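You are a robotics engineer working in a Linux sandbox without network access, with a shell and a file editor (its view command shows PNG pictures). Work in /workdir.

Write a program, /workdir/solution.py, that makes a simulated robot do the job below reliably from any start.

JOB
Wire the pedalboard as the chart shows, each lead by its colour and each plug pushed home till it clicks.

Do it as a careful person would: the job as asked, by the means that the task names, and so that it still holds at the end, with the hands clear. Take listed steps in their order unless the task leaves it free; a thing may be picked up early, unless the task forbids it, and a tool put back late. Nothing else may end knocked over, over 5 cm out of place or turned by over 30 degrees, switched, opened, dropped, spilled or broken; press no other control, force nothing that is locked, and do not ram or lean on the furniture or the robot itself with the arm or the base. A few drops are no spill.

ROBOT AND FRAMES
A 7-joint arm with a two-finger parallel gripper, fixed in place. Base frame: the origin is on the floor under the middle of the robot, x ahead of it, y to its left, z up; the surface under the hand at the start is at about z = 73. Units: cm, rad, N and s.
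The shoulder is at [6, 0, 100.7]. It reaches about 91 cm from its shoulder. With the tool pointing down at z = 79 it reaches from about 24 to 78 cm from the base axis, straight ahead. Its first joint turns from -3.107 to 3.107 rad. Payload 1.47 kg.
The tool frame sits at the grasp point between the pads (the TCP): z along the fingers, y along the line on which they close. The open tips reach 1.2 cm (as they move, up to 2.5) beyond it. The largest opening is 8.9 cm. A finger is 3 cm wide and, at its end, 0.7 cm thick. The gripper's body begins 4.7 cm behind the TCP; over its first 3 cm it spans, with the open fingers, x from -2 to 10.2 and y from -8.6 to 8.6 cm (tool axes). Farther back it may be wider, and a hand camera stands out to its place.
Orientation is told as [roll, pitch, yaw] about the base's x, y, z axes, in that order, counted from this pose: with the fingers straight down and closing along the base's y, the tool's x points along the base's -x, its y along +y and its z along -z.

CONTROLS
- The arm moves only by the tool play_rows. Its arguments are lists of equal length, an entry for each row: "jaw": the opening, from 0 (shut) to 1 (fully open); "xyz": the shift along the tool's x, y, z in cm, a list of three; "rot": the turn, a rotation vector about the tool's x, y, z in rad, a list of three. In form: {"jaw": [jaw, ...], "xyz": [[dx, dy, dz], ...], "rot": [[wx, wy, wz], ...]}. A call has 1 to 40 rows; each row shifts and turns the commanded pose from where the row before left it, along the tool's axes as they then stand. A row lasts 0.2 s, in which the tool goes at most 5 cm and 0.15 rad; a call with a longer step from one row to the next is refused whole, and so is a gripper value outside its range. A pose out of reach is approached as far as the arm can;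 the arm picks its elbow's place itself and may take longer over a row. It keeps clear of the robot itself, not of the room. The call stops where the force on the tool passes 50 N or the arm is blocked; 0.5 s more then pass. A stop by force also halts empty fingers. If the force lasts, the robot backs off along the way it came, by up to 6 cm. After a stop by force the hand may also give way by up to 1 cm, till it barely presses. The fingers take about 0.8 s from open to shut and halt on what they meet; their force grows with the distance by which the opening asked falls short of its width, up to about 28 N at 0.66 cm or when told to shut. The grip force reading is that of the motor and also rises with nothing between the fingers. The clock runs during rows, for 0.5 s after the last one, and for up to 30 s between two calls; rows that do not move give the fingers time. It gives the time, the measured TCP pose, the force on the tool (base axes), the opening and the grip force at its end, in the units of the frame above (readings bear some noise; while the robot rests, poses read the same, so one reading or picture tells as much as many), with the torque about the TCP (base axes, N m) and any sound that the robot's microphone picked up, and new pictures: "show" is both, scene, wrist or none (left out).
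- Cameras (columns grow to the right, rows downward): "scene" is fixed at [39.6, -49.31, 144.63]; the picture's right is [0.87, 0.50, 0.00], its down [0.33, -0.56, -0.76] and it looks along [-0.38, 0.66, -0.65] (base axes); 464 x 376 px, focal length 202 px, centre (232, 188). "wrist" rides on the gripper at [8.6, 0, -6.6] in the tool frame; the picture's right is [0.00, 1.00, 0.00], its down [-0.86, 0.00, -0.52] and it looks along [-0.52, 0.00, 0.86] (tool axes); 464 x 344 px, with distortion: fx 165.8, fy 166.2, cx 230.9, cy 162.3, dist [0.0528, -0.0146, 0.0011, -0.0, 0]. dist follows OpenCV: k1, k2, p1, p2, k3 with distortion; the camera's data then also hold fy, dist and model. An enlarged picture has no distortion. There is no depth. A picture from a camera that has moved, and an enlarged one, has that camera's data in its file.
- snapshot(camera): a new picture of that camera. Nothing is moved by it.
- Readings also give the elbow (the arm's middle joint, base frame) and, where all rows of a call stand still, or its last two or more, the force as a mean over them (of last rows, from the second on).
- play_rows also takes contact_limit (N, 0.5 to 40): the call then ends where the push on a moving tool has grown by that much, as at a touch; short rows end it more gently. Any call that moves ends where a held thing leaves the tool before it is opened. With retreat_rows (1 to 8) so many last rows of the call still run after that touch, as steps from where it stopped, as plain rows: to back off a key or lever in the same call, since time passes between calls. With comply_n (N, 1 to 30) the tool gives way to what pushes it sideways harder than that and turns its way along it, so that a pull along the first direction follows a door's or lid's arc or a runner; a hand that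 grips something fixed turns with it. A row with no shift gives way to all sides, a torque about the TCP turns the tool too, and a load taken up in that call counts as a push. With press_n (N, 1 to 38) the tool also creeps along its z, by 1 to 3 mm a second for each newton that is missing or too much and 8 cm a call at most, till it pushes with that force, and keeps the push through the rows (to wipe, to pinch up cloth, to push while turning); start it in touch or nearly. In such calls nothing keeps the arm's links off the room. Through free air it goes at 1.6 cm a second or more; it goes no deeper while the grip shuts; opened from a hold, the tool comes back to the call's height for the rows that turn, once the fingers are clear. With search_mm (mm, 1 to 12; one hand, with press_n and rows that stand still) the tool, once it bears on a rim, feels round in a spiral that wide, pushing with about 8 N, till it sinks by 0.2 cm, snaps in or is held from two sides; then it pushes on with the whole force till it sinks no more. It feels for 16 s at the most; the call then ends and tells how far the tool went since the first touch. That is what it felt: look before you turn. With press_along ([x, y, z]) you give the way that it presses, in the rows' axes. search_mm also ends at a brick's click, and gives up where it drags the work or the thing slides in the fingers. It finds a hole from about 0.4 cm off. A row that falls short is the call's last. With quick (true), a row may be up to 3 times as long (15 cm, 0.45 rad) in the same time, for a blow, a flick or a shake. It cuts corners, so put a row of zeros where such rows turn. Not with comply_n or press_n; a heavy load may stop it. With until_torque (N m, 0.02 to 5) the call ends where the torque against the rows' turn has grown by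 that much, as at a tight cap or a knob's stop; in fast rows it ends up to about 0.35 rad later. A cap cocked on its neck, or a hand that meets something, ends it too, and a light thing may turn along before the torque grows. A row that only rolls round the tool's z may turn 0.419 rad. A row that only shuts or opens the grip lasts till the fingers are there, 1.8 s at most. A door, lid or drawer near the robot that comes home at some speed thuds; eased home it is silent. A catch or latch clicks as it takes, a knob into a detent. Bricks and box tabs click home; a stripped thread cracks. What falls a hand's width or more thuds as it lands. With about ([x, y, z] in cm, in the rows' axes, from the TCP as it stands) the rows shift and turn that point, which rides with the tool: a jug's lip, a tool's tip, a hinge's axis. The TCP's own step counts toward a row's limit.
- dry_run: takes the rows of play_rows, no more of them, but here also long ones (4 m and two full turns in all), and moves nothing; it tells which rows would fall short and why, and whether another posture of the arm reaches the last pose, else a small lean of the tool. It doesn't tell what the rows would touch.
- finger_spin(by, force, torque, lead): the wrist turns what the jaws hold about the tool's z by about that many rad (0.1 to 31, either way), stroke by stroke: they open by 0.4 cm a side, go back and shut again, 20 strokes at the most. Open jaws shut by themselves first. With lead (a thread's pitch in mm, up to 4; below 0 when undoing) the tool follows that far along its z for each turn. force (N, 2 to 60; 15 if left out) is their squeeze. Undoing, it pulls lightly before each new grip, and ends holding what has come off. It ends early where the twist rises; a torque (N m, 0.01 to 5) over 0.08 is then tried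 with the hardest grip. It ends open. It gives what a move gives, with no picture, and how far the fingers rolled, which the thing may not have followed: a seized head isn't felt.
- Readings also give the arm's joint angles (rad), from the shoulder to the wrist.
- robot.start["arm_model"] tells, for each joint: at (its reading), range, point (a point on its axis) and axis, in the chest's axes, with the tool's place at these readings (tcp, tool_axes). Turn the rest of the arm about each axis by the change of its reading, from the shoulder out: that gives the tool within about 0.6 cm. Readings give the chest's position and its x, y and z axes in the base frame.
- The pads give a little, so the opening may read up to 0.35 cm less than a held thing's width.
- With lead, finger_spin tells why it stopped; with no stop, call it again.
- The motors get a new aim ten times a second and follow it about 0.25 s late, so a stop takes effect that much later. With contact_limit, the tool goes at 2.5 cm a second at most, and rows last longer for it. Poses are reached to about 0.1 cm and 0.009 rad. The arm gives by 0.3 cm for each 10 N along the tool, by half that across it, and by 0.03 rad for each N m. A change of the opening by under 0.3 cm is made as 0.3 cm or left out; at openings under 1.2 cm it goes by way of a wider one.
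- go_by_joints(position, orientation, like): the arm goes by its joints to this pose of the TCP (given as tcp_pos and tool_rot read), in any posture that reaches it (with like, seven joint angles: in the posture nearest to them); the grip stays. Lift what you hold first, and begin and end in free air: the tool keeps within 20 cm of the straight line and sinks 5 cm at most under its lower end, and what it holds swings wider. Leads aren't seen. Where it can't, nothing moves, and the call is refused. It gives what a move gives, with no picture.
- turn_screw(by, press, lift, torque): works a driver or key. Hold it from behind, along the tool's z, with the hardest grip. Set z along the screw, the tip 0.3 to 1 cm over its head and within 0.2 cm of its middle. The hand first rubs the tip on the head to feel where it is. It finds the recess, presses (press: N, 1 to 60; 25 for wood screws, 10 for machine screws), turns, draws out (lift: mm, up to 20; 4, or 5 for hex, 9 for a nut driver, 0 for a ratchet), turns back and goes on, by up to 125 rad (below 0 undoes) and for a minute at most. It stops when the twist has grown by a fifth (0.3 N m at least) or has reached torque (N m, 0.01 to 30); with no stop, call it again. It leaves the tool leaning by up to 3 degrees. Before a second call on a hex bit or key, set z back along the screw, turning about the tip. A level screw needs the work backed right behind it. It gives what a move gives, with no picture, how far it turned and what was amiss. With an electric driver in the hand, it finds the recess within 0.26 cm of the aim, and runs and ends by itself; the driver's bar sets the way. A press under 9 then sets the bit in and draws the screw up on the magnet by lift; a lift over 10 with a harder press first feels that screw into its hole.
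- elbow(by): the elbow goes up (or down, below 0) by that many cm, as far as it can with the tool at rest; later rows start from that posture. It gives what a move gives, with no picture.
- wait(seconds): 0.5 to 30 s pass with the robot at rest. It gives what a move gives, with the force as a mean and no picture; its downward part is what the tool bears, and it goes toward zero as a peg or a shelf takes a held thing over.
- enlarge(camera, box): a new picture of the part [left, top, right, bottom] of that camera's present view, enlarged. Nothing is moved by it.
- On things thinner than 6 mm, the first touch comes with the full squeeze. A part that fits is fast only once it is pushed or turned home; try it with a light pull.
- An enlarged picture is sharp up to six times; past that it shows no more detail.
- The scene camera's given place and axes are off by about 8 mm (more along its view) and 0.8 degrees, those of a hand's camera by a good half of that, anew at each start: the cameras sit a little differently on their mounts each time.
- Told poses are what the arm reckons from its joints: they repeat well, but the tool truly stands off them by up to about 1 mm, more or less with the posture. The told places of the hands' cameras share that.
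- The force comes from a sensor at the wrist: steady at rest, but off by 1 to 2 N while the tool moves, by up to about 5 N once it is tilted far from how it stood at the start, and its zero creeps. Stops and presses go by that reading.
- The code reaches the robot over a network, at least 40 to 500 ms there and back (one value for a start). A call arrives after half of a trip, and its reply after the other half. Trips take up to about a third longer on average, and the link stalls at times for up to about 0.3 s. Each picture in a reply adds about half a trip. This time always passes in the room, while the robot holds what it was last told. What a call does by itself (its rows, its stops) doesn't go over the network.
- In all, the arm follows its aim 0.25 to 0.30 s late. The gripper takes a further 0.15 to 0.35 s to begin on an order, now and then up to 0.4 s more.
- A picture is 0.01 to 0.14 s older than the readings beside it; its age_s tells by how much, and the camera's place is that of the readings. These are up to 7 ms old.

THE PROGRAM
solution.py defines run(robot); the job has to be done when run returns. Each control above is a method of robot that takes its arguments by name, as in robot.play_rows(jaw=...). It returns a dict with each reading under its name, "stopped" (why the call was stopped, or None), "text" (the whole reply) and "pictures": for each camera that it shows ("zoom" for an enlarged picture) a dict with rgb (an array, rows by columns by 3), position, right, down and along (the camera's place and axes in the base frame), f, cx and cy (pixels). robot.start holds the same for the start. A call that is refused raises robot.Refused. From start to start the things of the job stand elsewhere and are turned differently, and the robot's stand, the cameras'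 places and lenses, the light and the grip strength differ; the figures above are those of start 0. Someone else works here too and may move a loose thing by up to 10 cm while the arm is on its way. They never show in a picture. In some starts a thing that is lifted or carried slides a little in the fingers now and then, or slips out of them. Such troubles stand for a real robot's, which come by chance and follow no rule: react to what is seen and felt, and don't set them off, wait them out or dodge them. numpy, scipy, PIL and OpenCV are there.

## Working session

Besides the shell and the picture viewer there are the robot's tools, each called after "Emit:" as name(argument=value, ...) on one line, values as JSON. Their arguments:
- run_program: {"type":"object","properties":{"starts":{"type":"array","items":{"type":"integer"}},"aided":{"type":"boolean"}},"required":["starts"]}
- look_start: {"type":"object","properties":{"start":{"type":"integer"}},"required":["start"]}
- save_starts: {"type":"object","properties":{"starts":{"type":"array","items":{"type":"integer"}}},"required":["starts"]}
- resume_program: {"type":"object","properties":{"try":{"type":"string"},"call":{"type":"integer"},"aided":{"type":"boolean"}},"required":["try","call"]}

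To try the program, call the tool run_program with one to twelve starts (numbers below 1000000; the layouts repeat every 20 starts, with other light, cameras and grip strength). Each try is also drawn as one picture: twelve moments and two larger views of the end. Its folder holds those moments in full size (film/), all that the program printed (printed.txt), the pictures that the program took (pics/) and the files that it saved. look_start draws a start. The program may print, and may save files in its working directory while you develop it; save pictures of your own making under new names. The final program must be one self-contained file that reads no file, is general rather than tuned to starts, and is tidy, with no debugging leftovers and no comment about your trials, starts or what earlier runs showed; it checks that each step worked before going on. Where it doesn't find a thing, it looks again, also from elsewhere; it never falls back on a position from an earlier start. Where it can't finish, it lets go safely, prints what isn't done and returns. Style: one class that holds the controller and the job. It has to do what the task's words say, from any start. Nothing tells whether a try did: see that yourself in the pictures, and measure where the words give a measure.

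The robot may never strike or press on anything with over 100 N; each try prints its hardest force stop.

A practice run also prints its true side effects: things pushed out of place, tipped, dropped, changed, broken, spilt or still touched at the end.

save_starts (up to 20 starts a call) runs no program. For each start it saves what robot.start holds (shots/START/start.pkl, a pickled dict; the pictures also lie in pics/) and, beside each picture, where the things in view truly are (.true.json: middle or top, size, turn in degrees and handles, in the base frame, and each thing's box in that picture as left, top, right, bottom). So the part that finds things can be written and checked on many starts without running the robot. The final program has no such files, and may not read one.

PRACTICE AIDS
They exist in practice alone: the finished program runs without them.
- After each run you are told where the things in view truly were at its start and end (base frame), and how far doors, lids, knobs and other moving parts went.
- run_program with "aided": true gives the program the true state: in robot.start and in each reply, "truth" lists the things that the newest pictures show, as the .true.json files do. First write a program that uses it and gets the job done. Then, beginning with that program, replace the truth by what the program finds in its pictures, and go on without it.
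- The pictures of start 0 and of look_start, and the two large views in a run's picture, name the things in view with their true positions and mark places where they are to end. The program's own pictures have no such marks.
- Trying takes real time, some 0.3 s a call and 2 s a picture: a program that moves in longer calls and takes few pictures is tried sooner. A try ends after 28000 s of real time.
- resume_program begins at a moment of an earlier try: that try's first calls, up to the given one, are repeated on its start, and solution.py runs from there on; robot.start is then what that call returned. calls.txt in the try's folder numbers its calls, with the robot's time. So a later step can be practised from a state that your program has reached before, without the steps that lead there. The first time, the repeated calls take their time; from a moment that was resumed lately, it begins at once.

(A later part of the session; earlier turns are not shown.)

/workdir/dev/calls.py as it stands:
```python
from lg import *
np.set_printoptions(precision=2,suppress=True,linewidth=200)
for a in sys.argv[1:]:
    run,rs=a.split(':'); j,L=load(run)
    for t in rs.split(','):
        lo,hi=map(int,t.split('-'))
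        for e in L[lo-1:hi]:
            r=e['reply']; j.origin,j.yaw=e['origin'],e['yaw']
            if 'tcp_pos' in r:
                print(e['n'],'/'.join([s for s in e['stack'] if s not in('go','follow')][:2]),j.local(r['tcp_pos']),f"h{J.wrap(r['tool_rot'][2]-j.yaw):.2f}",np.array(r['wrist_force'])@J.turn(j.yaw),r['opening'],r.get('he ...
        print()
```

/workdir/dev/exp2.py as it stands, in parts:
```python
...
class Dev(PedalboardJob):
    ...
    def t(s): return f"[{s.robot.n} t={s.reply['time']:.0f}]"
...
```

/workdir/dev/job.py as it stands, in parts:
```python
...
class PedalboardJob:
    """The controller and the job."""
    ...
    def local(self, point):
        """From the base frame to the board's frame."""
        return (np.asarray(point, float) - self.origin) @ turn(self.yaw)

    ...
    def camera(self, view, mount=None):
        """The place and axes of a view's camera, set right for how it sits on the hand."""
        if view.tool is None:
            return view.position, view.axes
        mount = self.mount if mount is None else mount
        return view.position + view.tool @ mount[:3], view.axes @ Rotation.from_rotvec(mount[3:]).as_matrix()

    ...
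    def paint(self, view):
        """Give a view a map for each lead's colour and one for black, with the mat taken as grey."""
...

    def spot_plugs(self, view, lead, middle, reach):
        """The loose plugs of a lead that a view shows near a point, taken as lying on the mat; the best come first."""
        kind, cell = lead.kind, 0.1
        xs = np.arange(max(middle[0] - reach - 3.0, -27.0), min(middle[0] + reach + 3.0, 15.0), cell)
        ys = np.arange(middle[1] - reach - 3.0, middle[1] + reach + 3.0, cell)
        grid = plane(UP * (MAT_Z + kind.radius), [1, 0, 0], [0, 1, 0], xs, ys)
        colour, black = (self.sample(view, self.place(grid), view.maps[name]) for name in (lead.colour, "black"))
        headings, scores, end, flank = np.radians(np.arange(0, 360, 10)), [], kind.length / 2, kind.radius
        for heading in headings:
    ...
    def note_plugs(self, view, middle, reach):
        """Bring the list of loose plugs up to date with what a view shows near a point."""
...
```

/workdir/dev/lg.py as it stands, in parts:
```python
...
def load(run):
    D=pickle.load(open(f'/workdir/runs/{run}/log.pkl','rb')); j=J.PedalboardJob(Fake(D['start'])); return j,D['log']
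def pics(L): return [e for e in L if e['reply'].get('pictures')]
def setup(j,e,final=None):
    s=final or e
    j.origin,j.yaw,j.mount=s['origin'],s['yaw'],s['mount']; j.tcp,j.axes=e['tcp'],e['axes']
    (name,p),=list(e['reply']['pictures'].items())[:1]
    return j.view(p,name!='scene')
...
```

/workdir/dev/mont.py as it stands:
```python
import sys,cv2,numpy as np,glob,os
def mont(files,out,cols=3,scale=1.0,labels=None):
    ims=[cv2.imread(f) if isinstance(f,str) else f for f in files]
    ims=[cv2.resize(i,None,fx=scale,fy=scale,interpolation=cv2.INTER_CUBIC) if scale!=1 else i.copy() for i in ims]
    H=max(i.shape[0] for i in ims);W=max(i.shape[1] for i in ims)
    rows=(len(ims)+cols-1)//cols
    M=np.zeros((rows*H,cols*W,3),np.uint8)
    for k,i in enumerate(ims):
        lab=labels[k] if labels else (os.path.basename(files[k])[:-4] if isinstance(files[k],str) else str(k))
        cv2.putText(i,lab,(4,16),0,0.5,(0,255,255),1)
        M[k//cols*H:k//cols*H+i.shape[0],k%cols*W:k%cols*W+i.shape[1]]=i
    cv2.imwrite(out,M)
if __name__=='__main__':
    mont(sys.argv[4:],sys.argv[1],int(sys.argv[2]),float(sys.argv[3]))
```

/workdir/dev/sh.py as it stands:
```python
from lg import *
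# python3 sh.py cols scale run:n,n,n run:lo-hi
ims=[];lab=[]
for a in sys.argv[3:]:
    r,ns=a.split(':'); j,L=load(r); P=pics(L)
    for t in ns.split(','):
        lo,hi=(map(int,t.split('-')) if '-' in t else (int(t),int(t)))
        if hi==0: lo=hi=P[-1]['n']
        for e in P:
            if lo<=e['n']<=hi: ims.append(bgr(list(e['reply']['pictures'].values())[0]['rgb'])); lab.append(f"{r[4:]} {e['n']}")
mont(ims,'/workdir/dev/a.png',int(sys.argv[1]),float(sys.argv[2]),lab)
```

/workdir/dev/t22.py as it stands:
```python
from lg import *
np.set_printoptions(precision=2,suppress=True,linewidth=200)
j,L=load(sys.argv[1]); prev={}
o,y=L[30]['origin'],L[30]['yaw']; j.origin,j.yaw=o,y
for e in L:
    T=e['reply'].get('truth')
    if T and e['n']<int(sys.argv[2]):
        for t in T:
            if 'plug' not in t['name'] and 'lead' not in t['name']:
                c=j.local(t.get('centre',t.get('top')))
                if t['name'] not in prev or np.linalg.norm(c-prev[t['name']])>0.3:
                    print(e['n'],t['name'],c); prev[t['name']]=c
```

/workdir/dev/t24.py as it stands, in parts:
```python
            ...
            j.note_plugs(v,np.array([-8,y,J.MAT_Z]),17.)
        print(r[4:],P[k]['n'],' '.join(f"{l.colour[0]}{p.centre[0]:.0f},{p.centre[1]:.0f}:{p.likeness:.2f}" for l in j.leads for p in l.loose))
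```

Emit:
run_program(starts=[0,1,7,2,5,11], aided=true)

```text
start 0: the program ran to its end; ended at 2577 s after 1405 calls; force stops 0; side effects: none; picture: runs/016_start0/film.png
truly, at the start (base frame, cm): red patch lead middle [20.8, 53.2, 74.3]; red jack plug middle [27.6, 43.8, 74.7], turned 125.0 degrees; red jack plug middle [30.3, 46.4, 74.7], turned 134.0 degrees; blue patch lead middle [62.3, 12.0, 74.3]; blue jack plug middle [53.8, 17.7, 74.7], turned 134.0 degrees; blue jack plug middle [56.5, 20.4, 74.7], turned 153.0 degrees; yellow power lead middle [13.5, 49.1, 74.2]; yellow power plug middle [18.7, 41.3, 74.5], turned 143.0 degrees; yellow power plug middle [21.3, 44.0, 74.5], turned 139.0 degrees; white power lead middle [37.5, 25.3, 74.2]; white power plug middle [29.5, 30.6, 74.5], turned 132.0 degrees; white power plug middle [32.2, 33.3, 74.5], turned 132.0 degrees; purple power lead middle [57.8, 5.2, 74.2]
truly, at the end (base frame, cm): red patch lead middle [35.3, 33.7, 76.5]; red jack plug middle [48.2, 35.7, 78.8], turned 134.0 degrees; red jack plug middle [37.4, 46.4, 78.8], turned 15.0 degrees; blue patch lead middle [46.9, 24.2, 77.4]; blue jack plug middle [55.8, 28.3, 78.8], turned -120.0 degrees; blue jack plug middle [52.5, 31.5, 78.8], turned -44.0 degrees; yellow power lead middle [21.8, 28.6, 72.1]; yellow power plug middle [27.6, 34.4, 74.5], turned -36.0 degrees; yellow power plug middle [28.9, 33.2, 74.6], turned -72.0 degrees; white power lead middle [46.1, 34.0, 76.9]; white power plug middle [42.4, 40.6, 78.8], turned -46.0 degrees; white power plug middle [49.9, 33.2, 78.8], turned 135.0 degrees; purple power lead middle [45.1, 26.3, 77.3]; purple power plug middle [57.4, 25.7, 78.8],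 turned -121.0 degrees; purple power plug middle [44.5, 38.5, 78.8], turned -44.0 degrees; pedalboard middle [51.6, 42.4, 78.4], turned -45.0 degrees
Not done: the yellow lead is not in socket 2 from the left. ['white lead: the plug slipped out of the finge', 'white lead: PRETENDED slide', 'red lead: the plug slipped out of the fingers', 'red lead: something is in the way of the fing', 'red lead: there is no room to grip the plug', 'yellow lead: the plug slipped out of the fing', 'yellow lead: there is no room to grip the plu', 'yellow lead: there is no room to grip the plu'] retries 0 rocks 0

start 1: the program ran to its end; ended at 2515 s after 1269 calls; force stops 0; side effects: none; picture: runs/016_start1/film.png
truly, at the start (base frame, cm): red patch lead middle [9.3, 65.1, 74.3]; red jack plug middle [16.1, 55.7, 74.7], turned 118.0 degrees; red jack plug middle [18.7, 58.3, 74.7], turned 134.0 degrees; blue patch lead middle [50.7, 23.8, 74.3]; blue jack plug middle [42.2, 29.5, 74.7], turned 127.0 degrees; blue jack plug middle [44.9, 32.2, 74.7], turned 169.0 degrees; yellow power lead middle [2.0, 61.1, 74.2]; yellow power plug middle [7.1, 53.3, 74.5], turned 140.0 degrees; yellow power plug middle [9.8, 55.9, 74.5], turned 141.0 degrees; white power lead middle [25.9, 37.2, 74.2]; white power plug middle [17.9, 42.5, 74.5], turned 129.0 degrees; white power plug middle [20.6, 45.2, 74.5], turned 134.0 degrees; purple power lead middle [46.1, 17.0, 74.2]; purple power plug middle [37.0, 23.4, 74.5], turned 135.0 degrees; purple power plug middle [39.7, 26.1, 74.5], turned 135.0 degrees
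truly, at the end (base frame, cm): red patch lead middle [21.1, 46.7, 77.1]; red jack plug middle [23.6, 58.5, 78.8], turned 113.0 degrees; red jack plug middle [33.1, 46.7, 78.8], turned 128.0 degrees; blue patch lead middle [30.6, 35.1, 77.2]; blue jack plug middle [39.7, 38.4, 78.8], turned 135.0 degrees; blue jack plug middle [36.8, 42.0, 78.8], turned 129.0 degrees; yellow power lead middle [17.2, 52.2, 77.4]; yellow power plug middle [21.2, 60.5, 78.8], turned 27.0 degrees; yellow power plug middle [25.9, 54.6, 78.8], turned -52.0 degrees; white power lead middle [29.7, 43.7, 76.1]; white power plug middle [27.9, 52.2, 78.8], turned -104.0 degrees; white power plug middle [34.5, 44.0, 78.8], turned -51.0 degrees; purple power lead middle [28.6, 37.5, 78.2]; purple power plug middle [41.1, 35.7, 78.8], turned 63.0 degrees; purple power plug middle [29.7, 49.9, 78.8], turned -51.0 degrees; pedalboard middle [37.2, 52.9, 78.4], turned -51.0 degrees
Not done: the blue lead is not in socket 9 from the left. ['red lead: the plug slipped out of the fingers', 'red lead: there is no room to grip the plug', 'red lead: there is no room to grip the plug', 'blue lead: the plug slipped out of the finger', 'blue lead: there is no room to grip the plug', 'blue lead: there is no room to grip the plug', 'blue lead: there is no room to grip the plug', 'blue lead: there is no room to grip the plug'] retries 4 rocks 4

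start 7: the program ran to its end; ended at 3179 s after 1419 calls; force stops 0; side effects: none; picture: runs/016_start7/film.png
truly, at the start (base frame, cm): red patch lead middle [16.4, 72.2, 74.3]; red jack plug middle [23.1, 62.7, 74.7], turned 118.0 degrees; red jack plug middle [25.8, 65.4, 74.7], turned 134.0 degrees; blue patch lead middle [57.7, 30.9, 74.3]; blue jack plug middle [49.3, 36.6, 74.7], turned 127.0 degrees; blue jack plug middle [52.0, 39.2, 74.7], turned 169.0 degrees; yellow power lead middle [9.0, 68.1, 74.2]; yellow power plug middle [14.2, 60.3, 74.5], turned 140.0 degrees; yellow power plug middle [16.9, 63.0, 74.5], turned 141.0 degrees; white power lead middle [33.0, 44.3, 74.2]; purple power lead middle [53.2, 24.1, 74.2]; purple power plug middle [44.1, 30.5, 74.5], turned 135.0 degrees; purple power plug middle [46.8, 33.1, 74.5], turned 135.0 degrees
truly, at the end (base frame, cm): red patch lead middle [34.0, 53.3, 77.5]; red jack plug middle [33.0, 65.4, 78.8], turned -44.0 degrees; red jack plug middle [43.7, 54.7, 78.8], turned -46.0 degrees; blue patch lead middle [45.2, 39.3, 77.4]; blue jack plug middle [51.1, 47.0, 78.8], turned 140.0 degrees; blue jack plug middle [45.9, 48.1, 75.8], turned 123.0 degrees; yellow power lead middle [27.4, 58.4, 77.5]; yellow power plug middle [30.4, 67.0, 78.8], turned 56.0 degrees; yellow power plug middle [35.8, 61.7, 78.8], turned -46.0 degrees; white power lead middle [38.3, 50.4, 77.2]; white power plug middle [37.9, 59.5, 78.8], turned -77.0 degrees; white power plug middle [45.4, 52.1, 78.8], turned -28.0 degrees; purple power lead middle [40.4, 45.3, 79.0]; purple power plug middle [52.9, 44.6, 78.8], turned -25.0 degrees; purple power plug middle [40.1, 57.4, 78.8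], turned -44.0 degrees; pedalboard middle [47.1, 61.3, 78.4], turned -45.0 degrees
Not done: the blue lead is not in socket 9 from the left. ['red lead: PRETENDED slide', 'red lead: the plug did not find its socket', 'blue lead: the plug slipped out of the finger', 'blue lead: the plug slipped out of the finger', 'blue lead: there is no room to grip the plug', 'blue lead: there is no room to grip the plug', 'blue lead: there is no room to grip the plug', 'blue lead: there is no room to grip the plug'] retries 0 rocks 0

start 2: the program ran to its end; ended at 1278 s after 653 calls; force stops 0; side effects: none; picture: runs/016_start2/film.png
truly, at the start (base frame, cm): red patch lead middle [10.4, 56.7, 74.3]; red jack plug middle [17.3, 47.3, 74.7], turned 126.0 degrees; red jack plug middle [19.9, 50.0, 74.7], turned 135.0 degrees; blue patch lead middle [52.2, 15.7, 74.3]; blue jack plug middle [43.7, 21.4, 74.7], turned 134.0 degrees; blue jack plug middle [46.3, 24.1, 74.7], turned 153.0 degrees; yellow power lead middle [3.1, 52.5, 74.2]; yellow power plug middle [8.4, 44.8, 74.5], turned 144.0 degrees; yellow power plug middle [11.0, 47.5, 74.5], turned 139.0 degrees; white power lead middle [27.3, 28.9, 74.2]; white power plug middle [19.3, 34.1, 74.5], turned 132.0 degrees; white power plug middle [21.9, 36.8, 74.5], turned 132.0 degrees; purple power lead middle [47.7, 8.9, 74.2]
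truly, at the end (base frame, cm): red patch lead middle [26.3, 38.0, 77.2]; red jack plug middle [27.2, 50.0, 78.8], turned -22.0 degrees; red jack plug middle [38.0, 39.4, 78.8], turned -45.0 degrees; blue patch lead middle [36.7, 27.8, 77.4]; blue jack plug middle [45.5, 32.0, 78.8], turned -129.0 degrees; blue jack plug middle [42.3, 35.2, 78.8], turned -44.0 degrees; yellow power lead middle [21.5, 43.1, 77.3]; yellow power plug middle [24.6, 51.7, 78.8], turned 136.0 degrees; yellow power plug middle [30.0, 46.4, 78.8], turned -41.0 degrees; white power lead middle [33.9, 36.2, 77.0]; white power plug middle [32.1, 44.3, 78.8], turned -85.0 degrees; white power plug middle [39.7, 36.8, 78.8], turned 22.0 degrees; purple power lead middle [34.9, 30.0, 77.4]; purple power plug middle [47.3, 29.4, 78.8], turned -85.0 degrees; purple power plug middle [34.3, 42.2, 78.8], turned -44.0 degrees; pedalboard middle [41.3, 46.1, 78.4], turned -44.0 degrees
Done: all plugs have clicked home. ['white lead: the plug slipped out of the finge', 'red lead: the plug slipped out of the fingers', 'purple lead: PRETENDED slide', 'yellow lead: the plug slipped out of the fing', 'yellow lead: there is no room to grip the plu', 'yellow lead: there is no room to grip the plu', 'yellow lead: there is no room to grip the plu', 'yellow lead: there is no room to grip the plu'] retries 0 rocks 0

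start 5: the program ran to its end; ended at 3063 s after 1656 calls; force stops 0; side effects: none; picture: runs/016_start5/film.png
truly, at the start (base frame, cm): red patch lead middle [10.3, 64.4, 74.3]; red jack plug middle [17.1, 54.9, 74.7], turned 125.0 degrees; red jack plug middle [19.8, 57.6, 74.7], turned 134.0 degrees; blue patch lead middle [51.7, 23.0, 74.3]; blue jack plug middle [43.2, 28.7, 74.7], turned 134.0 degrees; blue jack plug middle [45.9, 31.4, 74.7], turned 152.0 degrees; yellow power lead middle [3.0, 60.3, 74.2]; yellow power plug middle [8.2, 52.5, 74.5], turned 143.0 degrees; yellow power plug middle [10.9, 55.2, 74.5], turned 138.0 degrees; white power lead middle [26.9, 36.4, 74.2]; white power plug middle [18.9, 41.7, 74.5], turned 131.0 degrees; white power plug middle [21.6, 44.4, 74.5], turned 131.0 degrees; purple power lead middle [47.1, 16.3, 74.2]; purple power plug middle [40.7, 25.3, 74.5], turned 138.0 degrees
truly, at the end (base frame, cm): red patch lead middle [28.2, 45.3, 78.5]; red jack plug middle [27.0, 57.6, 78.8], turned 123.0 degrees; red jack plug middle [37.8, 47.0, 78.8], turned -45.0 degrees; blue patch lead middle [37.2, 34.7, 78.4]; blue jack plug middle [45.3, 39.4, 78.8], turned -107.0 degrees; blue jack plug middle [42.1, 42.7, 78.8], turned 135.0 degrees; yellow power lead middle [21.7, 50.7, 77.1]; yellow power plug middle [24.6, 59.4, 78.8], turned 135.0 degrees; yellow power plug middle [29.9, 54.0, 78.8], turned 136.0 degrees; white power lead middle [25.3, 40.8, 76.2]; white power plug middle [31.4, 48.3, 74.9], turned -27.0 degrees; white power plug middle [29.4, 45.6, 75.2], turned -11.0 degrees; purple power lead middle [36.2, 39.6, 76.7]; purple power plug middle [47.0, 36.9, 78.8],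 turned -127.0 degrees; purple power plug middle [34.2, 49.8, 78.8], turned -44.0 degrees; pedalboard middle [41.3, 53.6, 78.4], turned -45.0 degrees
Not done: the white lead is not in socket 5 from the left. ['white lead: the plug slipped out of the finge', 'white lead: no loose plug was found', 'white lead: no loose plug was found', 'white lead: the plug is not clearly seen', 'white lead: the plug is not clearly seen', 'white lead: the plug is not clearly seen', 'white lead: the plug is not clearly seen', 'white lead: the plug is not clearly seen'] retries 4 rocks 14

start 11: the program ran to its end; ended at 2474 s after 1446 calls; force stops 0; side effects: none; picture: runs/016_start11/film.png
truly, at the start (base frame, cm): red patch lead middle [19.9, 61.6, 74.3]; red jack plug middle [26.7, 52.1, 74.7], turned 118.0 degrees; red jack plug middle [29.3, 54.8, 74.7], turned 134.0 degrees; blue patch lead middle [61.3, 20.2, 74.3]; blue jack plug middle [52.8, 25.9, 74.7], turned 127.0 degrees; blue jack plug middle [55.5, 28.6, 74.7], turned 169.0 degrees; yellow power lead middle [12.6, 57.5, 74.2]; yellow power plug middle [17.7, 49.7, 74.5], turned 140.0 degrees; yellow power plug middle [20.4, 52.4, 74.5], turned 141.0 degrees; white power lead middle [36.5, 33.7, 74.2]; white power plug middle [28.5, 38.9, 74.5], turned 129.0 degrees; white power plug middle [31.2, 41.6, 74.5], turned 134.0 degrees; purple power lead middle [56.7, 13.5, 74.2]
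truly, at the end (base frame, cm): red patch lead middle [34.5, 42.2, 76.2]; red jack plug middle [47.3, 44.0, 78.8], turned 134.0 degrees; red jack plug middle [36.5, 54.7, 78.8], turned 84.0 degrees; blue patch lead middle [45.8, 32.5, 77.3]; blue jack plug middle [54.7, 36.5, 78.8], turned -134.0 degrees; blue jack plug middle [51.5, 39.8, 78.8], turned -45.0 degrees; yellow power lead middle [29.3, 48.9, 75.5]; yellow power plug middle [31.0, 57.2, 74.5], turned -175.0 degrees; yellow power plug middle [34.0, 56.3, 78.8], turned 132.0 degrees; white power lead middle [42.8, 40.3, 76.7]; white power plug middle [41.5, 48.9, 78.8], turned -106.0 degrees; white power plug middle [48.9, 41.4, 78.8], turned -44.0 degrees; purple power lead middle [43.9, 35.2, 77.7]; purple power plug middle [56.4, 34.0, 78.8], turned -45.0 degrees; purple power plug middle [43.6, 46.8, 78.8], turned -44.0 degrees; pedalboard middle [50.7, 50.7, 78.4], turned -45.0 degrees
Not done: the yellow lead is not in socket 4 from the left. ['red lead: the plug slipped out of the fingers', 'red lead: something is in the way of the fing', 'red lead: something is in the way of the fing', 'blue lead: the plug slipped out of the finger', 'purple lead: PRETENDED slide', 'yellow lead: the plug slipped out of the fing', 'yellow lead: the plug is not where it was', 'yellow lead: there is no room to grip the plu'] retries 0 rocks 0
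```

```bash
cd /workdir; f(){ grep -vE ' (ring|carry|slide|refound|survey) ' runs/016_start$1/dev.txt | sed -E 's/ err .*//; s/ j7 .*//; s/namespace\(position=array//; s/ t=[0-9]+//; s/  +/ /g' | cut -c1-120 | awk -v p="$2" '$0~p{c++} c>='$3'' | head -$4; echo; }; f 7 'DROP blue 1' 1 34; f 11 'DROP yellow' 1 40; f 5 'DROP white' 1 30
```

```text
[319] DROP blue 1 [-6.55 -8.1 4.28] 0.0
blue lead: the plug slipped out of the fingers
 [346].4 ['travel', 'put_camera', 'look_down'] heard=None stopped=
[353] fit blue [-2.88 -9.31] h0.56 s0.33 | dz1.73 p0.46 s0.91
[353] take roll -0.22 gap -0.93 open 1.99 [-0.73 1.66 5.57]
blue lead: there is no room to grip the plug
 [374].1 ['travel', 'put_camera', 'look_down'] heard=None stopped=
[381] fit blue [-2.93 -9.28] h0.58 s0.32 | dz1.73 p0.47 s0.91
[381] take roll -0.22 gap -0.94 open 1.99 [-0.87 1.59 5.5 ]
blue lead: there is no room to grip the plug
[405] cord near [ -6.53 -11.93 -0.61] ([-11.1 , -12.73, 0.38]), heading=np.float64(0.0))
[428] fit blue [-3.05 -9.13] h0.60 s0.33 | dz1.80 p0.47 s0.91
[428] take roll -0.22 gap -0.94 open 1.99 [-0.83 1.58 5.5 ]
blue lead: there is no room to grip the plug
 [449].1 ['travel', 'put_camera', 'look_down'] heard=None stopped=
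[456] fit blue [-3. -9.16] h0.58 s0.32 | dz1.80 p0.47 s0.92
[456] take roll -0.22 gap -0.95 open 1.99 [-0.78 1.67 5.47]
blue lead: there is no room to grip the plug
[480] cord near [ -6.62 -11.87 -0.51] ([-11.1 , -12.87, 0.38]), heading=np.float64(0.0))
[503] fit blue [-3.13 -9.09] h0.59 s0.34 | dz1.81 p0.47 s0.92
[503] take roll -0.22 gap -0.92 open 1.99 [-0.83 1.52 5.53]
blue lead: there is no room to grip the plug
 [524].3 ['travel', 'put_camera', 'look_down'] heard=None stopped=
[531] fit blue [-2.99 -9.12] h0.50 s0.34 | dz1.68 p0.46 s0.91
[531] take roll -0.22 gap -0.94 open 1.99 [-0.77 1.53 5.62]
blue lead: there is no room to grip the plug
[555] cord near [ -6.64 -11.84 -0.68] ([-11.2 , -12.94, 0.38]), heading=np.float64(0.0))
[578] fit blue [-3.19 -9.08] h0.60 s0.33 | dz1.55 p0.48 s0.53
blue lead: the plug is not clearly seen
[600] fit purple [-17.36 -19.64] h1.57 s0.96 | dz0.06 p-0.05 s0.98
[603] take roll 0.0 gap 1.41 open 1.05 [0.01 0.02 0.02]
[616] push 10 True 0.0 0.37 [ 0.04 -0.02 0.05] [-7.71 0.22 3.8 ] max 14.3
[626] fit purple [-10.71 -20.69] h-0.41 s0.95 | dz0.03 p-0.04 s0.96
[629] take roll 0.0 gap 2.98 open 1.05 [ 0.05 -0.03 0.05]

[468] DROP yellow 0 [-8.49 17. 5.26] -0.24
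yellow lead: the plug slipped out of the fingers
[493] fit yellow [-13.76 21.09] h-0.23 s0.89 | dz0.05 p-0.01 s0.90
[496] take roll 0.0 gap 1.24 open 1.04 [-0.04 -0. 0.04]
[509] push 1 True 0.0 0.41 [0.07 0.08 0.05] [-8.27 -1.22 3.3 ] max 15.4
yellow lead: the plug is not where it was
[537] fit yellow [-4.17 17.67] h0.83 s0.76 | dz0.20 p0.15 s0.78
[537] take roll -0.22 gap -0.27 open 1.96 [-1.08 1.05 6.9 ]
yellow lead: there is no room to grip the plug
[561] cord near [-6.67 14.64 -4.25] ([-8.1 , 13.84, -2.25]), heading=np.float64(0.7853981633974483))
yellow lead: there is no room to grip the plug
yellow lead: there is no room to grip the plug
[623] cord near [-5.67 15.24 -4.25] ([-10.1 , 15.34, -1.72]), heading=np.float64(0.2617993877991494))
yellow lead: there is no room to grip the plug
yellow lead: there is no room to grip the plug
[685] cord near [-5.57 15.24 -4.25] ([-10.3 , 15.14, -1.32]), heading=np.float64(0.2617993877991494))
yellow lead: there is no room to grip the plug
yellow lead: there is no room to grip the plug
[744] seats 1:0.75/0.1 2:0.72/-0.0 4:0.87/-0.0 5:0.57/0.1 6:0.8/-0.1 7:0.85/-0.1 10:0.8/-0.1 9:0.46/0.1 8:0.7/-0.1
yellow lead: there is no room to grip the plug
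yellow lead: there is no room to grip the plug
[796] cord near [-5.47 15.24 -4.25] ([-10.6 , 14.84, -1.32]), heading=np.float64(0.2617993877991494))
yellow lead: there is no room to grip the plug
[838] fit yellow [-2.97 18.39] h0.90 s0.88 | dz0.13 p-0.04 s0.91
[838] take roll -0.22 gap -0.55 open 1.96 [-1.25 0.82 6.83]
yellow lead: there is no room to grip the plug
[868] cord near [-5.47 15.24 -4.25] ([-10.7 , 14.74, -1.32]), heading=np.float64(0.2617993877991494))
yellow lead: there is no room to grip the plug
yellow lead: there is no room to grip the plug
[930] cord near [-5.47 15.24 -4.25] ([-10.4 , 14.74, -0.92]), heading=np.float64(0.2617993877991494))
[954] fit yellow [-2.93 18.41] h0.90 s0.87 | dz0.14 p-0.05 s0.91
[954] take roll -0.22 gap -0.56 open 1.96 [-1.21 0.84 6.86]
yellow lead: there is no room to grip the plug
[982] fit yellow [-2.92 18.4 ] h0.91 s0.87 | dz-0.02 p-0.06 s0.89
[982] take roll -0.22 gap -0.56 open 1.96 [-1.11 1.04 6.88]
yellow lead: there is no room to grip the plug
[1012] cord near [-5.47 15.24 -4.25] ([-10.6 , 14.84, -0.92]), heading=np.float64(0.2617993877991494))
yellow lead: there is no room to grip the plug
[1054] fit yellow [-2.86 18.42] h0.90 s0.84 | dz0.16 p-0.04 s0.89
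[1054] take roll -0.22 gap -0.57 open 1.96 [-1.3 0.99 6.85]

[78] DROP white 1 [-4.22 -5.44 3.97] 0.0
white lead: the plug slipped out of the fingers
white lead: no loose plug was found
white lead: no loose plug was found
[166] cord near [-6.76 2.93 -4.25] ([-8.4 , 0.03, 0.28]), heading=np.float64(1.0471975511965976))
[191] fit white [-2.54 2.7 ] h0.03 s0.28 | dz0.54 p0.02 s0.38
white lead: the plug is not clearly seen
[217] fit white [-2.61 2.65] h-0.01 s0.29 | dz0.41 p0.13 s0.41
white lead: the plug is not clearly seen
[240] cord near [-8.25 -5.46 -4.25] ([-8.85, -3.36, -2.25]), heading=np.float64(1.3089969389957472))
[270] fit white [-2.37 2.84] h0.05 s0.35 | dz0.40 p0.01 s0.38
white lead: the plug is not clearly seen
[297] fit white [-2.43 2.65] h-0.08 s0.34 | dz0.30 p0.07 s0.41
white lead: the plug is not clearly seen
[322] cord near [-6.36 5.3 -4.25] ([-9.9 , -2.3 , -2.25]), heading=np.float64(1.3089969389957472))
[347] fit white [-2.34 2.61] h-0.13 s0.37 | dz0.02 p0.20 s0.38
white lead: the plug is not clearly seen
[374] fit white [-2.51 2.37] h-0.30 s0.36 | dz0.19 p0.12 s0.38
white lead: the plug is not clearly seen
[395] fit red [-9.28 19.03] h-1.57 s0.92 | dz0.20 p0.01 s0.96
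[398] take roll 0.0 gap 1.25 open 1.36 [-0.04 0.02 0.05]
[412] rock True -1.51 [-2.31 0.01 -0.03] [-17.95 -5. 5.8 ] -> [-12.51 -3.5 5.2 ] False
[415] rock True -1.11 [-1.88 0.05 0.12] [-17.52 -5.14 7.4 ] -> [-7.77 -3.13 4.5 ] False
[419] push 2 True 0.0 -0.06 [-0.38 0.02 0.24] [-7.98 -2.21 4.2 ] max 19.7
[428] fit red [-5.52 18.94] h-0.66 s0.91 | dz0.06 p-0.04 s0.93
[431] take roll 0.0 gap 1.09 open 1.36 [-0.03 0.02 0.14]
[451] push 6 True 0.0 0.53 [ 0.07 -0.02 -0.04] [-9.05 -0.59 2.3 ] max 14.4
[461] fit blue [ -9.39 -20.09] h1.57 s0.93 | dz0.10 p0.01 s0.93
[464] take roll 0.0 gap 1.25 open 1.36 [ 0. -0.01 0.04]
[481] push 9 True 0.0 0.30 [-0.07 -0.08 0.03] [-7.85 -1.37 3.6 ] max 12.1
```

```bash
cd /workdir/dev; python3 calls.py 016_start7:405-416 016_start11:561-572,623-633 016_start5:166-176 | cut -c1-130; python3 sh.py 4 0.7 016_start7:396-405,350-350 016_start11:552-561,534-534,614-623,580-600 016_start5:100-108,187-191 
```

```text
406 travel/hover [  1.49 -13.35  14.04] h-0.17 [ 0.14  0.28 -0.1 ] 1.6   
407 travel/hover [-11.15 -12.7    7.39] h0.00 [0.14 0.28 0.  ] 1.6   
408 feel_way/draw_out [-11.15 -12.72   0.31] h0.00 [ 0.21  0.21 -0.3 ] 1.6   
409 open_to/draw_out [-11.14 -12.73   0.34] h0.00 [ 0.14 -0.   -0.7 ] 0.4   
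410 feel_way/draw_out [-11.16 -12.72   1.3 ] h0.00 [-1.48  0.78 -0.4 ] 0.4   
411 feel_way/draw_out [-11.3  -12.95   1.48] h0.00 [ 2.05  1.06 -0.8 ] 0.4  stopped in row 3: F changed by as much as was aske 
412 feel_way/draw_out [-11.23 -12.73   1.28] h0.00 [ 1.13  0.56 -0.5 ] 0.4   
413 release/draw_out [-11.29 -12.65   1.31] h0.00 [3.11 0.56 0.  ] 0.4   
414 open_to/release [-11.4  -12.74   1.22] h0.00 [0.28 0.28 0.2 ] 1.99   
415 release/draw_out [-11.47 -12.68   4.26] h0.00 [0.35 0.92 0.1 ] 1.99   
416 feel_way/release [-11.43 -12.65  14.04] h0.00 [ 0.28  0.42 -0.2 ] 1.99   

562 travel/hover [ 1.58 14.64 14.02] h-0.00 [-0.07 -0.21  1.4 ] 1.57   
563 wind_wrist/travel [-8.69 13.63 13.96] h0.79 [-0.57 -0.28  1.6 ] 1.57   
564 travel/hover [-8.05 13.85  4.79] h0.79 [ 0.   -0.42  1.4 ] 1.57   
565 feel_way/draw_out [-8.1  13.73 -1.37] h0.79 [-1.98 -0.57  2.  ] 1.57  stopped in row 18: F changed by as much as was ask 
566 feel_way/draw_out [-7.93 13.92 -1.6 ] h0.78 [-0.99 -0.43  3.5 ] 1.57  stopped in row 3: F changed by as much as was aske 
567 feel_way/draw_out [-8.03 13.87 -1.76] h0.79 [-1.06 -0.64  4.2 ] 1.57  stopped in row 2: F changed by as much as was aske 
568 open_to/draw_out [-8.15 13.83 -1.83] h0.79 [-0.35 -1.2   3.1 ] 0.0   
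569 release/draw_out [-8.25 13.87 -1.88] h0.79 [-0.35 -1.06  3.1 ] 0.0   
570 open_to/release [-8.29 13.88 -1.95] h0.79 [-2.55  0.28  2.3 ] 2.0   
571 release/draw_out [-8.33 13.68  1.05] h0.79 [-0.49 -0.21  1.  ] 2.0   
572 feel_way/release [-8.33 13.68 13.84] h0.79 [-0.57 -0.14  1.1 ] 2.0   

624 travel/hover [ 1.6  15.23 13.98] h-0.00 [-0.49 -0.5   1.1 ] 1.6   
625 travel/hover [-10.04  15.33   5.25] h0.26 [0.  0.  1.1] 1.6   
626 feel_way/draw_out [-10.09  15.31  -1.81] h0.26 [-0.42 -0.    1.1 ] 1.6   
627 open_to/draw_out [-10.07  15.3   -1.78] h0.26 [-0.28 -0.    1.1 ] 0.23   
628 feel_way/draw_out [-10.09  15.31  -0.82] h0.26 [-1.48 -0.21  0.6 ] 0.23   
629 feel_way/draw_out [-10.59  15.    -0.54] h0.26 [1.98 0.   1.3 ] 0.23  stopped in row 4: F changed by as much as was aske 
630 feel_way/draw_out [-10.3   15.43  -0.93] h0.27 [-1.06 -0.21  0.8 ] 0.23   
631 release/draw_out [-10.35  15.45  -1.08] h0.27 [ 0.5  -0.35  1.3 ] 0.23   
632 open_to/release [-10.43  15.49  -1.12] h0.27 [-0.71 -0.14  1.  ] 2.03   
633 release/draw_out [-10.61  15.39   1.92] h0.27 [-0.64 -0.07  1.2 ] 2.03   

167 travel/hover [ 1.63  2.87 13.98] h0.00 [ 0.28 -0.14 -0.2 ] 1.59   
168 wind_wrist/travel [-8.38  0.05 14.01] h1.05 [ 0.42  0.   -0.2 ] 1.59   
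169 travel/hover [-8.37  0.05  7.36] h1.05 [ 0.35 -0.07 -0.2 ] 1.59   
170 feel_way/draw_out [-8.4  -0.    0.18] h1.05 [ 0.28 -0.14  0.1 ] 1.59   
171 open_to/draw_out [-8.37  0.    0.3 ] h1.05 [ 0.28 -0.14 -0.1 ] 0.32   
172 feel_way/draw_out [-8.45 -0.02  1.26] h1.05 [-0.07 -0.35 -0.4 ] 0.32   
173 feel_way/draw_out [-9.23 -0.62  1.43] h1.05 [ 1.55  0.85 -0.3 ] 0.32  stopped in row 5: F changed by as much as was aske 
174 feel_way/draw_out [-9.35 -0.76  1.47] h1.05 [ 2.68  1.7  -0.2 ] 0.32  stopped in row 3: F changed by as much as was aske 
175 feel_way/draw_out [-8.47 -0.05  1.18] h1.04 [-0.14 -0.57 -0.3 ] 0.29   
176 release/draw_out [-8.63 -0.07  1.06] h1.04 [ 0.14 -0.14 -0.3 ] 0.29   
```

View /workdir/dev/a.png

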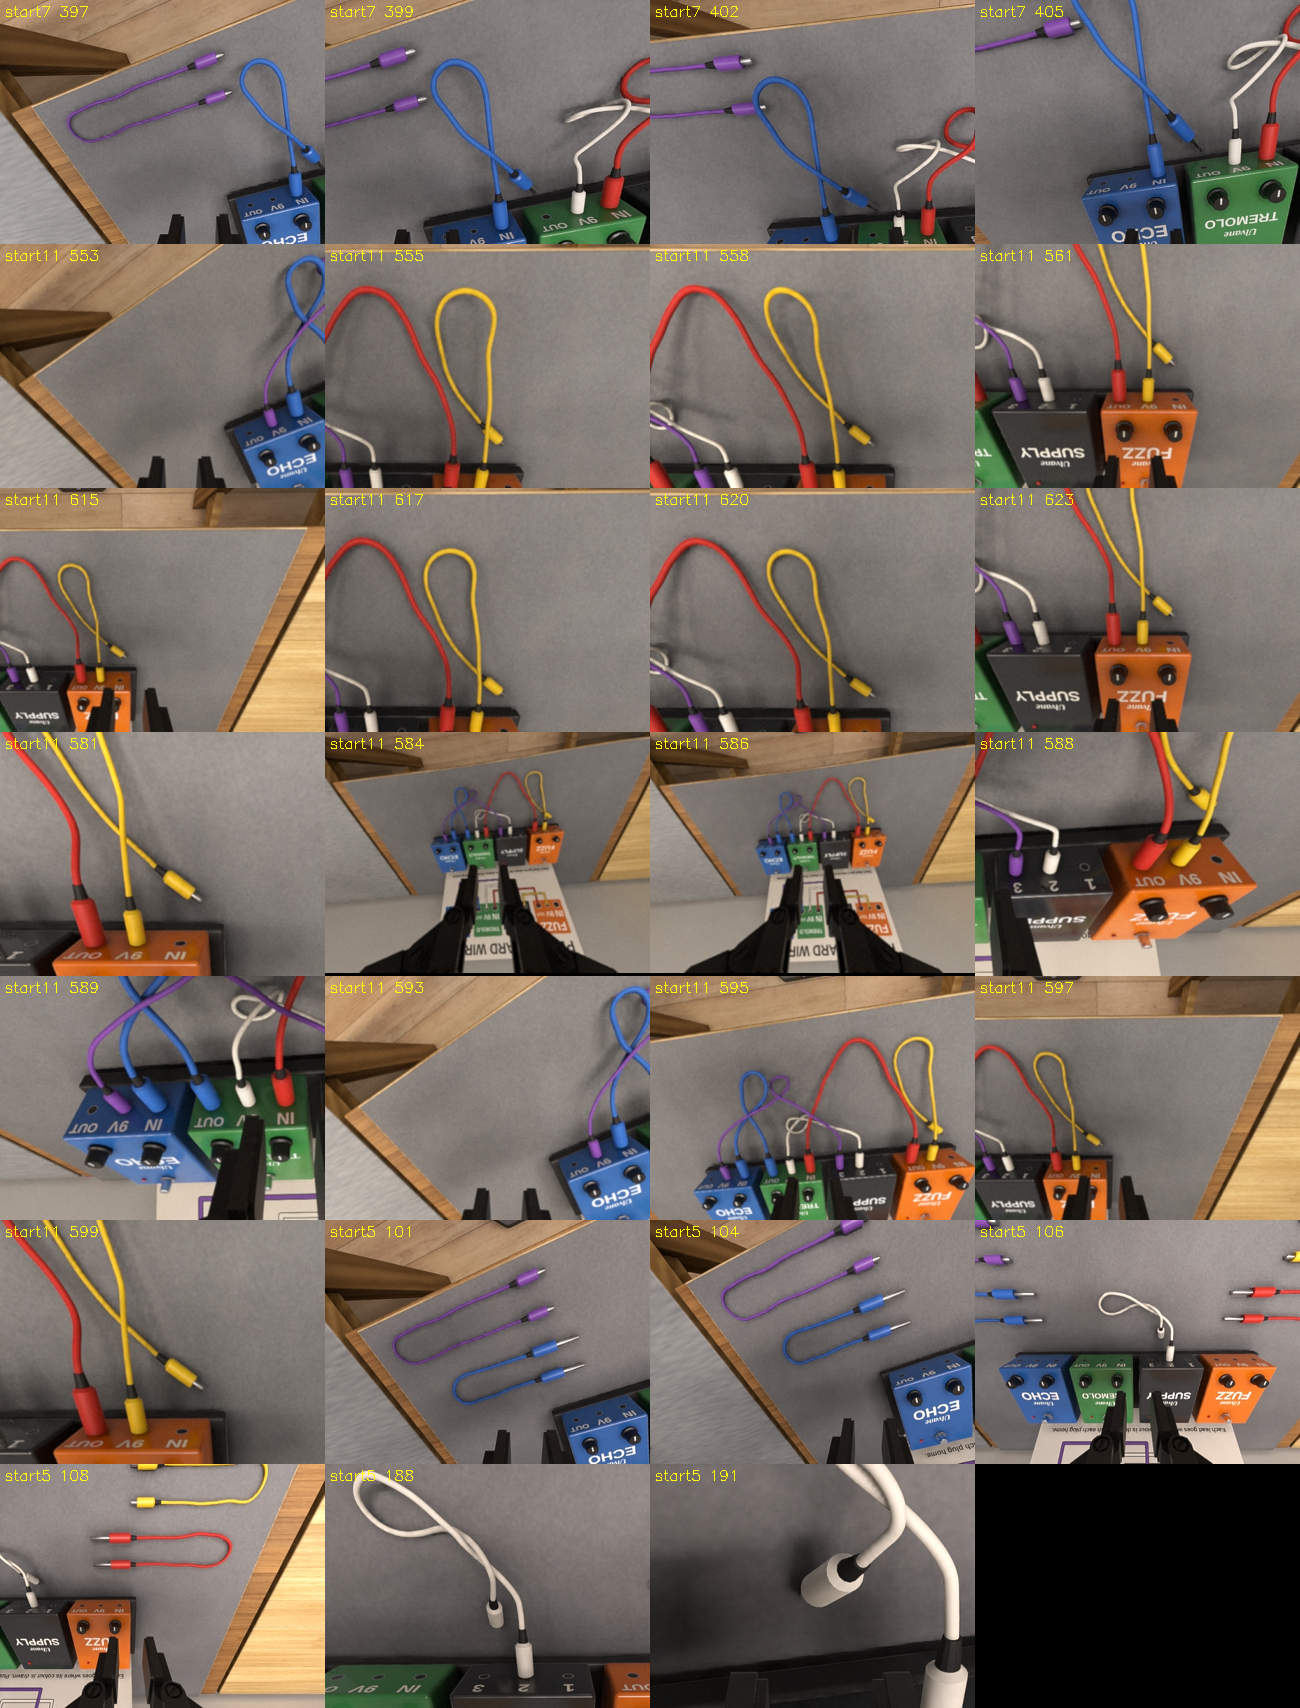

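```bash
cd /workdir; f(){ grep -vE ' (ring|carry|slide|refound|survey) ' runs/016_start$1/dev.txt | sed -E 's/ err .*//; s/ j7 .*//; s/namespace\(position=array//; s/ t=[0-9]+//; s/  +/ /g' | cut -c1-110 ; }; f 1 | grep -E 'pop|rock|False|seats|held' | head -24; cd dev; python3 t22.py 016_start1 2000; grep -h refound ../runs/016_start*/dev.txt | sed -E 's/.*refound//' | tr -d '[]' | awk '{d=sqrt($1*$1+$2*$2); if(d>0.35||$6>22)print; n++} END{print n}' | head -20
python3 - <<'EOF'
from lg import *
import inspect,textwrap
np.set_printoptions(precision=1,suppress=True,linewidth=200)
src=textwrap.dedent(inspect.getsource(J.PedalboardJob.spot_plugs)).replace('> 0.8','> 0.3'); d={}; exec(src,J.__dict__,d); J.PedalboardJob.spot_plugs=d['spot_plugs']
j,L=load('016_start5'); P=[e for e in pics(L) if 'survey' in e['stack']]
for k in range(3,18,3):
    j.leads=[J.Record(colour=c,kind=J.JACK if c in('red','blue') else J.POWER,free=[0,1,2],plugged=[4] if c=='white' else [],loose=[]) for c in ('red','white','yellow')]
    for e in P[k:k+3]:
        v=j.paint(setup(j,e)); y=j.local(j.camera(v)[0])[1]/.85; y=24*round(y/24)
        j.note_plugs(v,np.array([-8,y,J.MAT_Z]),17.)
    print(P[k]['n'],' '.join(f"{l.colour[0]}{p.centre[0]:.0f},{p.centre[1]:.0f}:{p.likeness:.2f}" for l in j.leads for p in l.loose))
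print([(j.local(t['centre']),t.get('tilt')) for t in L[190]['reply']['truth'] if t['name']=='white power plug'])
EOF
```

```text
[245] rock True -0.23 [-1.01 -0. 0. ] [-17.96 -1.43 7.5 ] -> [-8.41 -0.36 4.1 ] False
[782] seats 1:0.83/-0.0 3:0.64/0.1 2:0.72/-0.0 4:0.85/-0.0 5:0.68/-0.0 6:0.86/-0.1 7:0.96/-0.1 10:0.88/-0.1 9:
[1031] rock True -0.33 [-1.12 0.02 -0.14] [-20.29 -0.8 3.4 ] -> [-4.38 -0.57 -7.2 ] False
[1034] rock True 0.32 [-0.56 0.03 -0.27] [-21.5 -0.59 0.4 ] -> [-9.4 -0.08 -6.1 ] False
[1037] rock True 0.8 [-0.07 0.02 -0.34] [-19.23 -1.01 -1.6 ] -> [-7.14 -1.07 -5.6 ] False
[1038] push 8 False 0.0 0.80 [-0.07 0.02 -0.34] [-19.09 -1.43 -2.2 ] max 24.9
[1044] push 8 False 0.22 -2.60 [-3.27 -0.12 -0.33] [-9.68 -3.62 4.6 ] max 24.6
[1051] push 8 False -0.22 -2.31 [-3.69 -0.72 -0.01] [-15.49 -0.09 5.9 ] max 39.3
[1066] push 8 False 0.45 1.37 [ 0.12 -0.34 -0.52] [-9.48 1.97 3.2 ] max 26.4
blue lead: the plug was held up on its way
1 pedalboard [ 6.72  0.01 -0.46]
1038 pedalboard [ 3.68 -0.21 -0.46]
1042 pedalboard [ 4.1  -0.49 -0.36]
1044 pedalboard [ 3.75 -0.56 -0.36]
1056 pedalboard [ 4.17 -0.28 -0.46]
1057 pedalboard [ 4.74 -0.14 -0.46]
1058 pedalboard [ 5.09 -0.07 -0.46]
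1060 pedalboard [ 5.52  0.08 -0.46]
1061 pedalboard [ 5.94  0.22 -0.36]
1063 pedalboard [ 6.44  0.29 -0.36]
1065 pedalboard [ 6.86  0.43 -0.36]
1066 pedalboard [ 3.96  1.06 -0.36]
 -3.63  0.93 -0.02 -0.1088 calls 56
170
97 r-5,19:1.39 r-9,19:1.37 r-6,18:0.48 w-3,4:0.77 w-2,6:0.76 w-6,3:0.70 y-13,23:1.40 y-17,23:1.39 y-13,26:0.57
104 r-9,19:1.37 r-5,19:1.36 r-6,18:0.48 w-3,4:0.75 w-2,5:0.74 w-3,6:0.71 y-13,23:1.36 y-13,26:0.52 y-13,35:0.52
110 r-9,19:1.41 r-5,19:1.37 r-6,23:0.54 w-6,2:0.65 w-5,3:0.59 w-7,-1:0.57 y-17,23:1.41 y-13,23:1.40 y-13,26:0.64
127 r-9,19:1.39 r-5,19:1.38 r-6,20:0.48 w-3,4:0.80 w-6,3:0.69 w-2,6:0.68 y-17,23:1.41 y-13,23:1.40 y-17,26:0.61
133 r-9,19:1.40 r-5,19:1.36 r-9,18:0.48 w-2,5:0.75 w-7,2:0.70 w-3,4:0.67 y-13,23:1.40 y-13,35:0.51 y-13,26:0.51
[(array([-1.1,  5.4, -0.1]), 90), (array([-3.4,  3. , -3.3]), 42)]
```

```bash
cd /workdir/dev; grep -E '^\[(10[0-7][0-9]) ' ../runs/016_start1/dev.txt | grep -E 'fit|take|slide|ring' | cut -c1-140; python3 calls.py 016_start1:1022-1046 | cut -c1-120; python3 - <<'EOF'
from lg import *
np.set_printoptions(precision=2,suppress=True,linewidth=200)
j,L=load('016_start1'); j.origin,j.yaw=L[1025]['origin'],L[1025]['yaw']
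for e in L[1020:1040]:
    T=e['reply'].get('truth')
    if T: print(e['n'],[(j.local(t['centre']).round(2).tolist(),t.get('tilt')) for t in T if t['name']=='blue jack plug' and j.local(t['centre'])[1]>-10])
EOF
python3 sh.py 4 0.7 016_start1:1008-1046
```

```text
[1011 t=2095] fit blue [-5.04 -8.66] h0.42 s0.82 | dz0.38 p0.14 s0.92 err [ 0.23  0.17 -0.17] -10
[1014 t=2101]   take roll 0.0 gap 0.13 open 1.35 [ 0.   -0.02  0.03] j7 2.742 q [ 1.1  0.4 -0.2]
[1022 t=2114]   slide 0.44 up -7.0 aside -0.02 truth err [ 0.19  0.08 -0.2 ] -9
[1022 t=2114]   ring 0.85 [-0.05  0.01  0.  ]
[1040 t=2145]   slide 0.13 up -8.0 aside 0.20 truth err [0.24 0.16 0.14] -1
[1040 t=2145]   ring 0.51 [0.34 0.24 0.  ]
[1046 t=2152]   slide 0.00 up -8.7 aside 0.03 truth err [0.21 0.06 0.29] -1
[1046 t=2152]   ring 0.58 [0.4  0.64 0.  ]
[1053 t=2162]   slide -0.08 up -7.1 aside 0.15 truth err [0.37 0.11 0.16] 0
[1053 t=2162]   ring 0.43 [-0.16 -0.03  0.  ]
1023 push_home/push_home [-6.82 -8.33  2.03] h0.00 [-0.    0.28  0.9 ] 1.35   
1024 push_home/push_home [-6.29 -8.24  1.9 ] h0.00 [-0.14  0.42  0.6 ] 1.35   
1025 push_home/push_home [-5.59 -8.26  2.  ] h0.00 [0.07 0.35 0.5 ] 1.35   
1026 push_home/push_home [-5.06 -8.24  1.91] h0.00 [-1.77  0.35  0.1 ] 1.35   
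1027 push_home/push_home [-4.54 -8.27  1.72] h-0.00 [ 0.92 -0.35 -6.3 ] 1.35   
1028 push_home/push_home [-4.16 -8.28  1.77] h0.00 [-8.27  0.06 -1.6 ] 1.35   
1029 push_home/push_home [-4.1  -8.27  1.78] h-0.00 [-15.34  -0.37   1.4 ] 1.35   
1030 push_home/push_home [-4.07 -8.26  1.8 ] h-0.00 [-20.29  -0.8    3.4 ] 1.35   
1031 rock/rock [-3.54 -8.25  1.65] h-0.00 [-4.38 -0.57 -7.2 ] 1.35   
1032 push_home/push_home [-3.53 -8.25  1.66] h-0.00 [-16.83  -0.44  -1.8 ] 1.35   
1033 push_home/push_home [-3.51 -8.26  1.67] h-0.00 [-21.5   -0.59   0.4 ] 1.35   
1034 rock/rock [-3.08 -8.27  1.58] h0.00 [-9.4  -0.08 -6.1 ] 1.35   
1035 push_home/push_home [-3.05 -8.27  1.59] h-0.00 [-16.97  -0.73  -2.5 ] 1.35   
1036 push_home/push_home [-3.02 -8.26  1.6 ] h-0.00 [-19.23  -1.01  -1.6 ] 1.35   
1037 rock/rock [-2.46 -8.26  1.62] h-0.00 [-7.14 -1.07 -5.6 ] 1.32   
1038 push_home/push_home [-6.61 -7.7   1.77] h-0.02 [ 16.54   8.5  -16.5 ] 1.49   
1039 feel_way/move_held [-6.62 -7.71  1.77] h-0.02 [ 16.68   9.35 -17.4 ] 1.49   
1041 push_home/push_home [-6.93 -7.97  1.79] h-0.01 [-8.92 11.73 -9.9 ] 1.49   
1042 push_home/push_home [-6.26 -8.44  1.8 ] h-0.01 [ -0.93   9.12 -15.9 ] 1.45   
1043 push_home/push_home [-5.94 -8.61  1.83] h-0.01 [-10.61   5.5  -11.3 ] 1.39   
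1044 push_home/push_home [-6.69 -8.52  2.04] h-0.01 [ 12.15   8.92 -19.5 ] 1.45   
1045 feel_way/move_held [-6.74 -8.47  1.9 ] h-0.02 [  7.49   1.99 -12.  ] 1.45   

1021 [([-5.06, -8.39, 0.24], 81)]
1022 [([-5.06, -8.39, 0.24], 81)]
1023 [([-5.06, -8.39, 0.44], 88)]
1024 [([-4.56, -8.32, 0.34], 88)]
1025 [([-3.85, -8.32, 0.44], 88)]
1026 [([-3.29, -8.32, 0.34], 87)]
1027 [([-2.79, -8.39, 0.14], 87)]
1028 [([-2.44, -8.32, 0.14], 86)]
1029 [([-2.37, -8.39, 0.14], 86)]
1030 [([-2.37, -8.39, 0.14], 86)]
1031 [([-1.8, -8.39, 0.04], 88)]
1032 [([-1.8, -8.39, 0.04], 87)]
1033 [([-1.8, -8.39, 0.04], 87)]
1034 [([-1.38, -8.39, -0.06], 89)]
1035 [([-1.38, -8.39, -0.06], 89)]
1036 [([-1.38, -8.39, -0.06], 89)]
1037 [([-0.81, -8.39, -0.06], 89)]
1038 [([-4.84, -7.9, -0.06], 89)]
1039 [([-4.84, -7.9, -0.06], 89)]
1040 [([-4.84, -7.9, -0.06], 89)]
```

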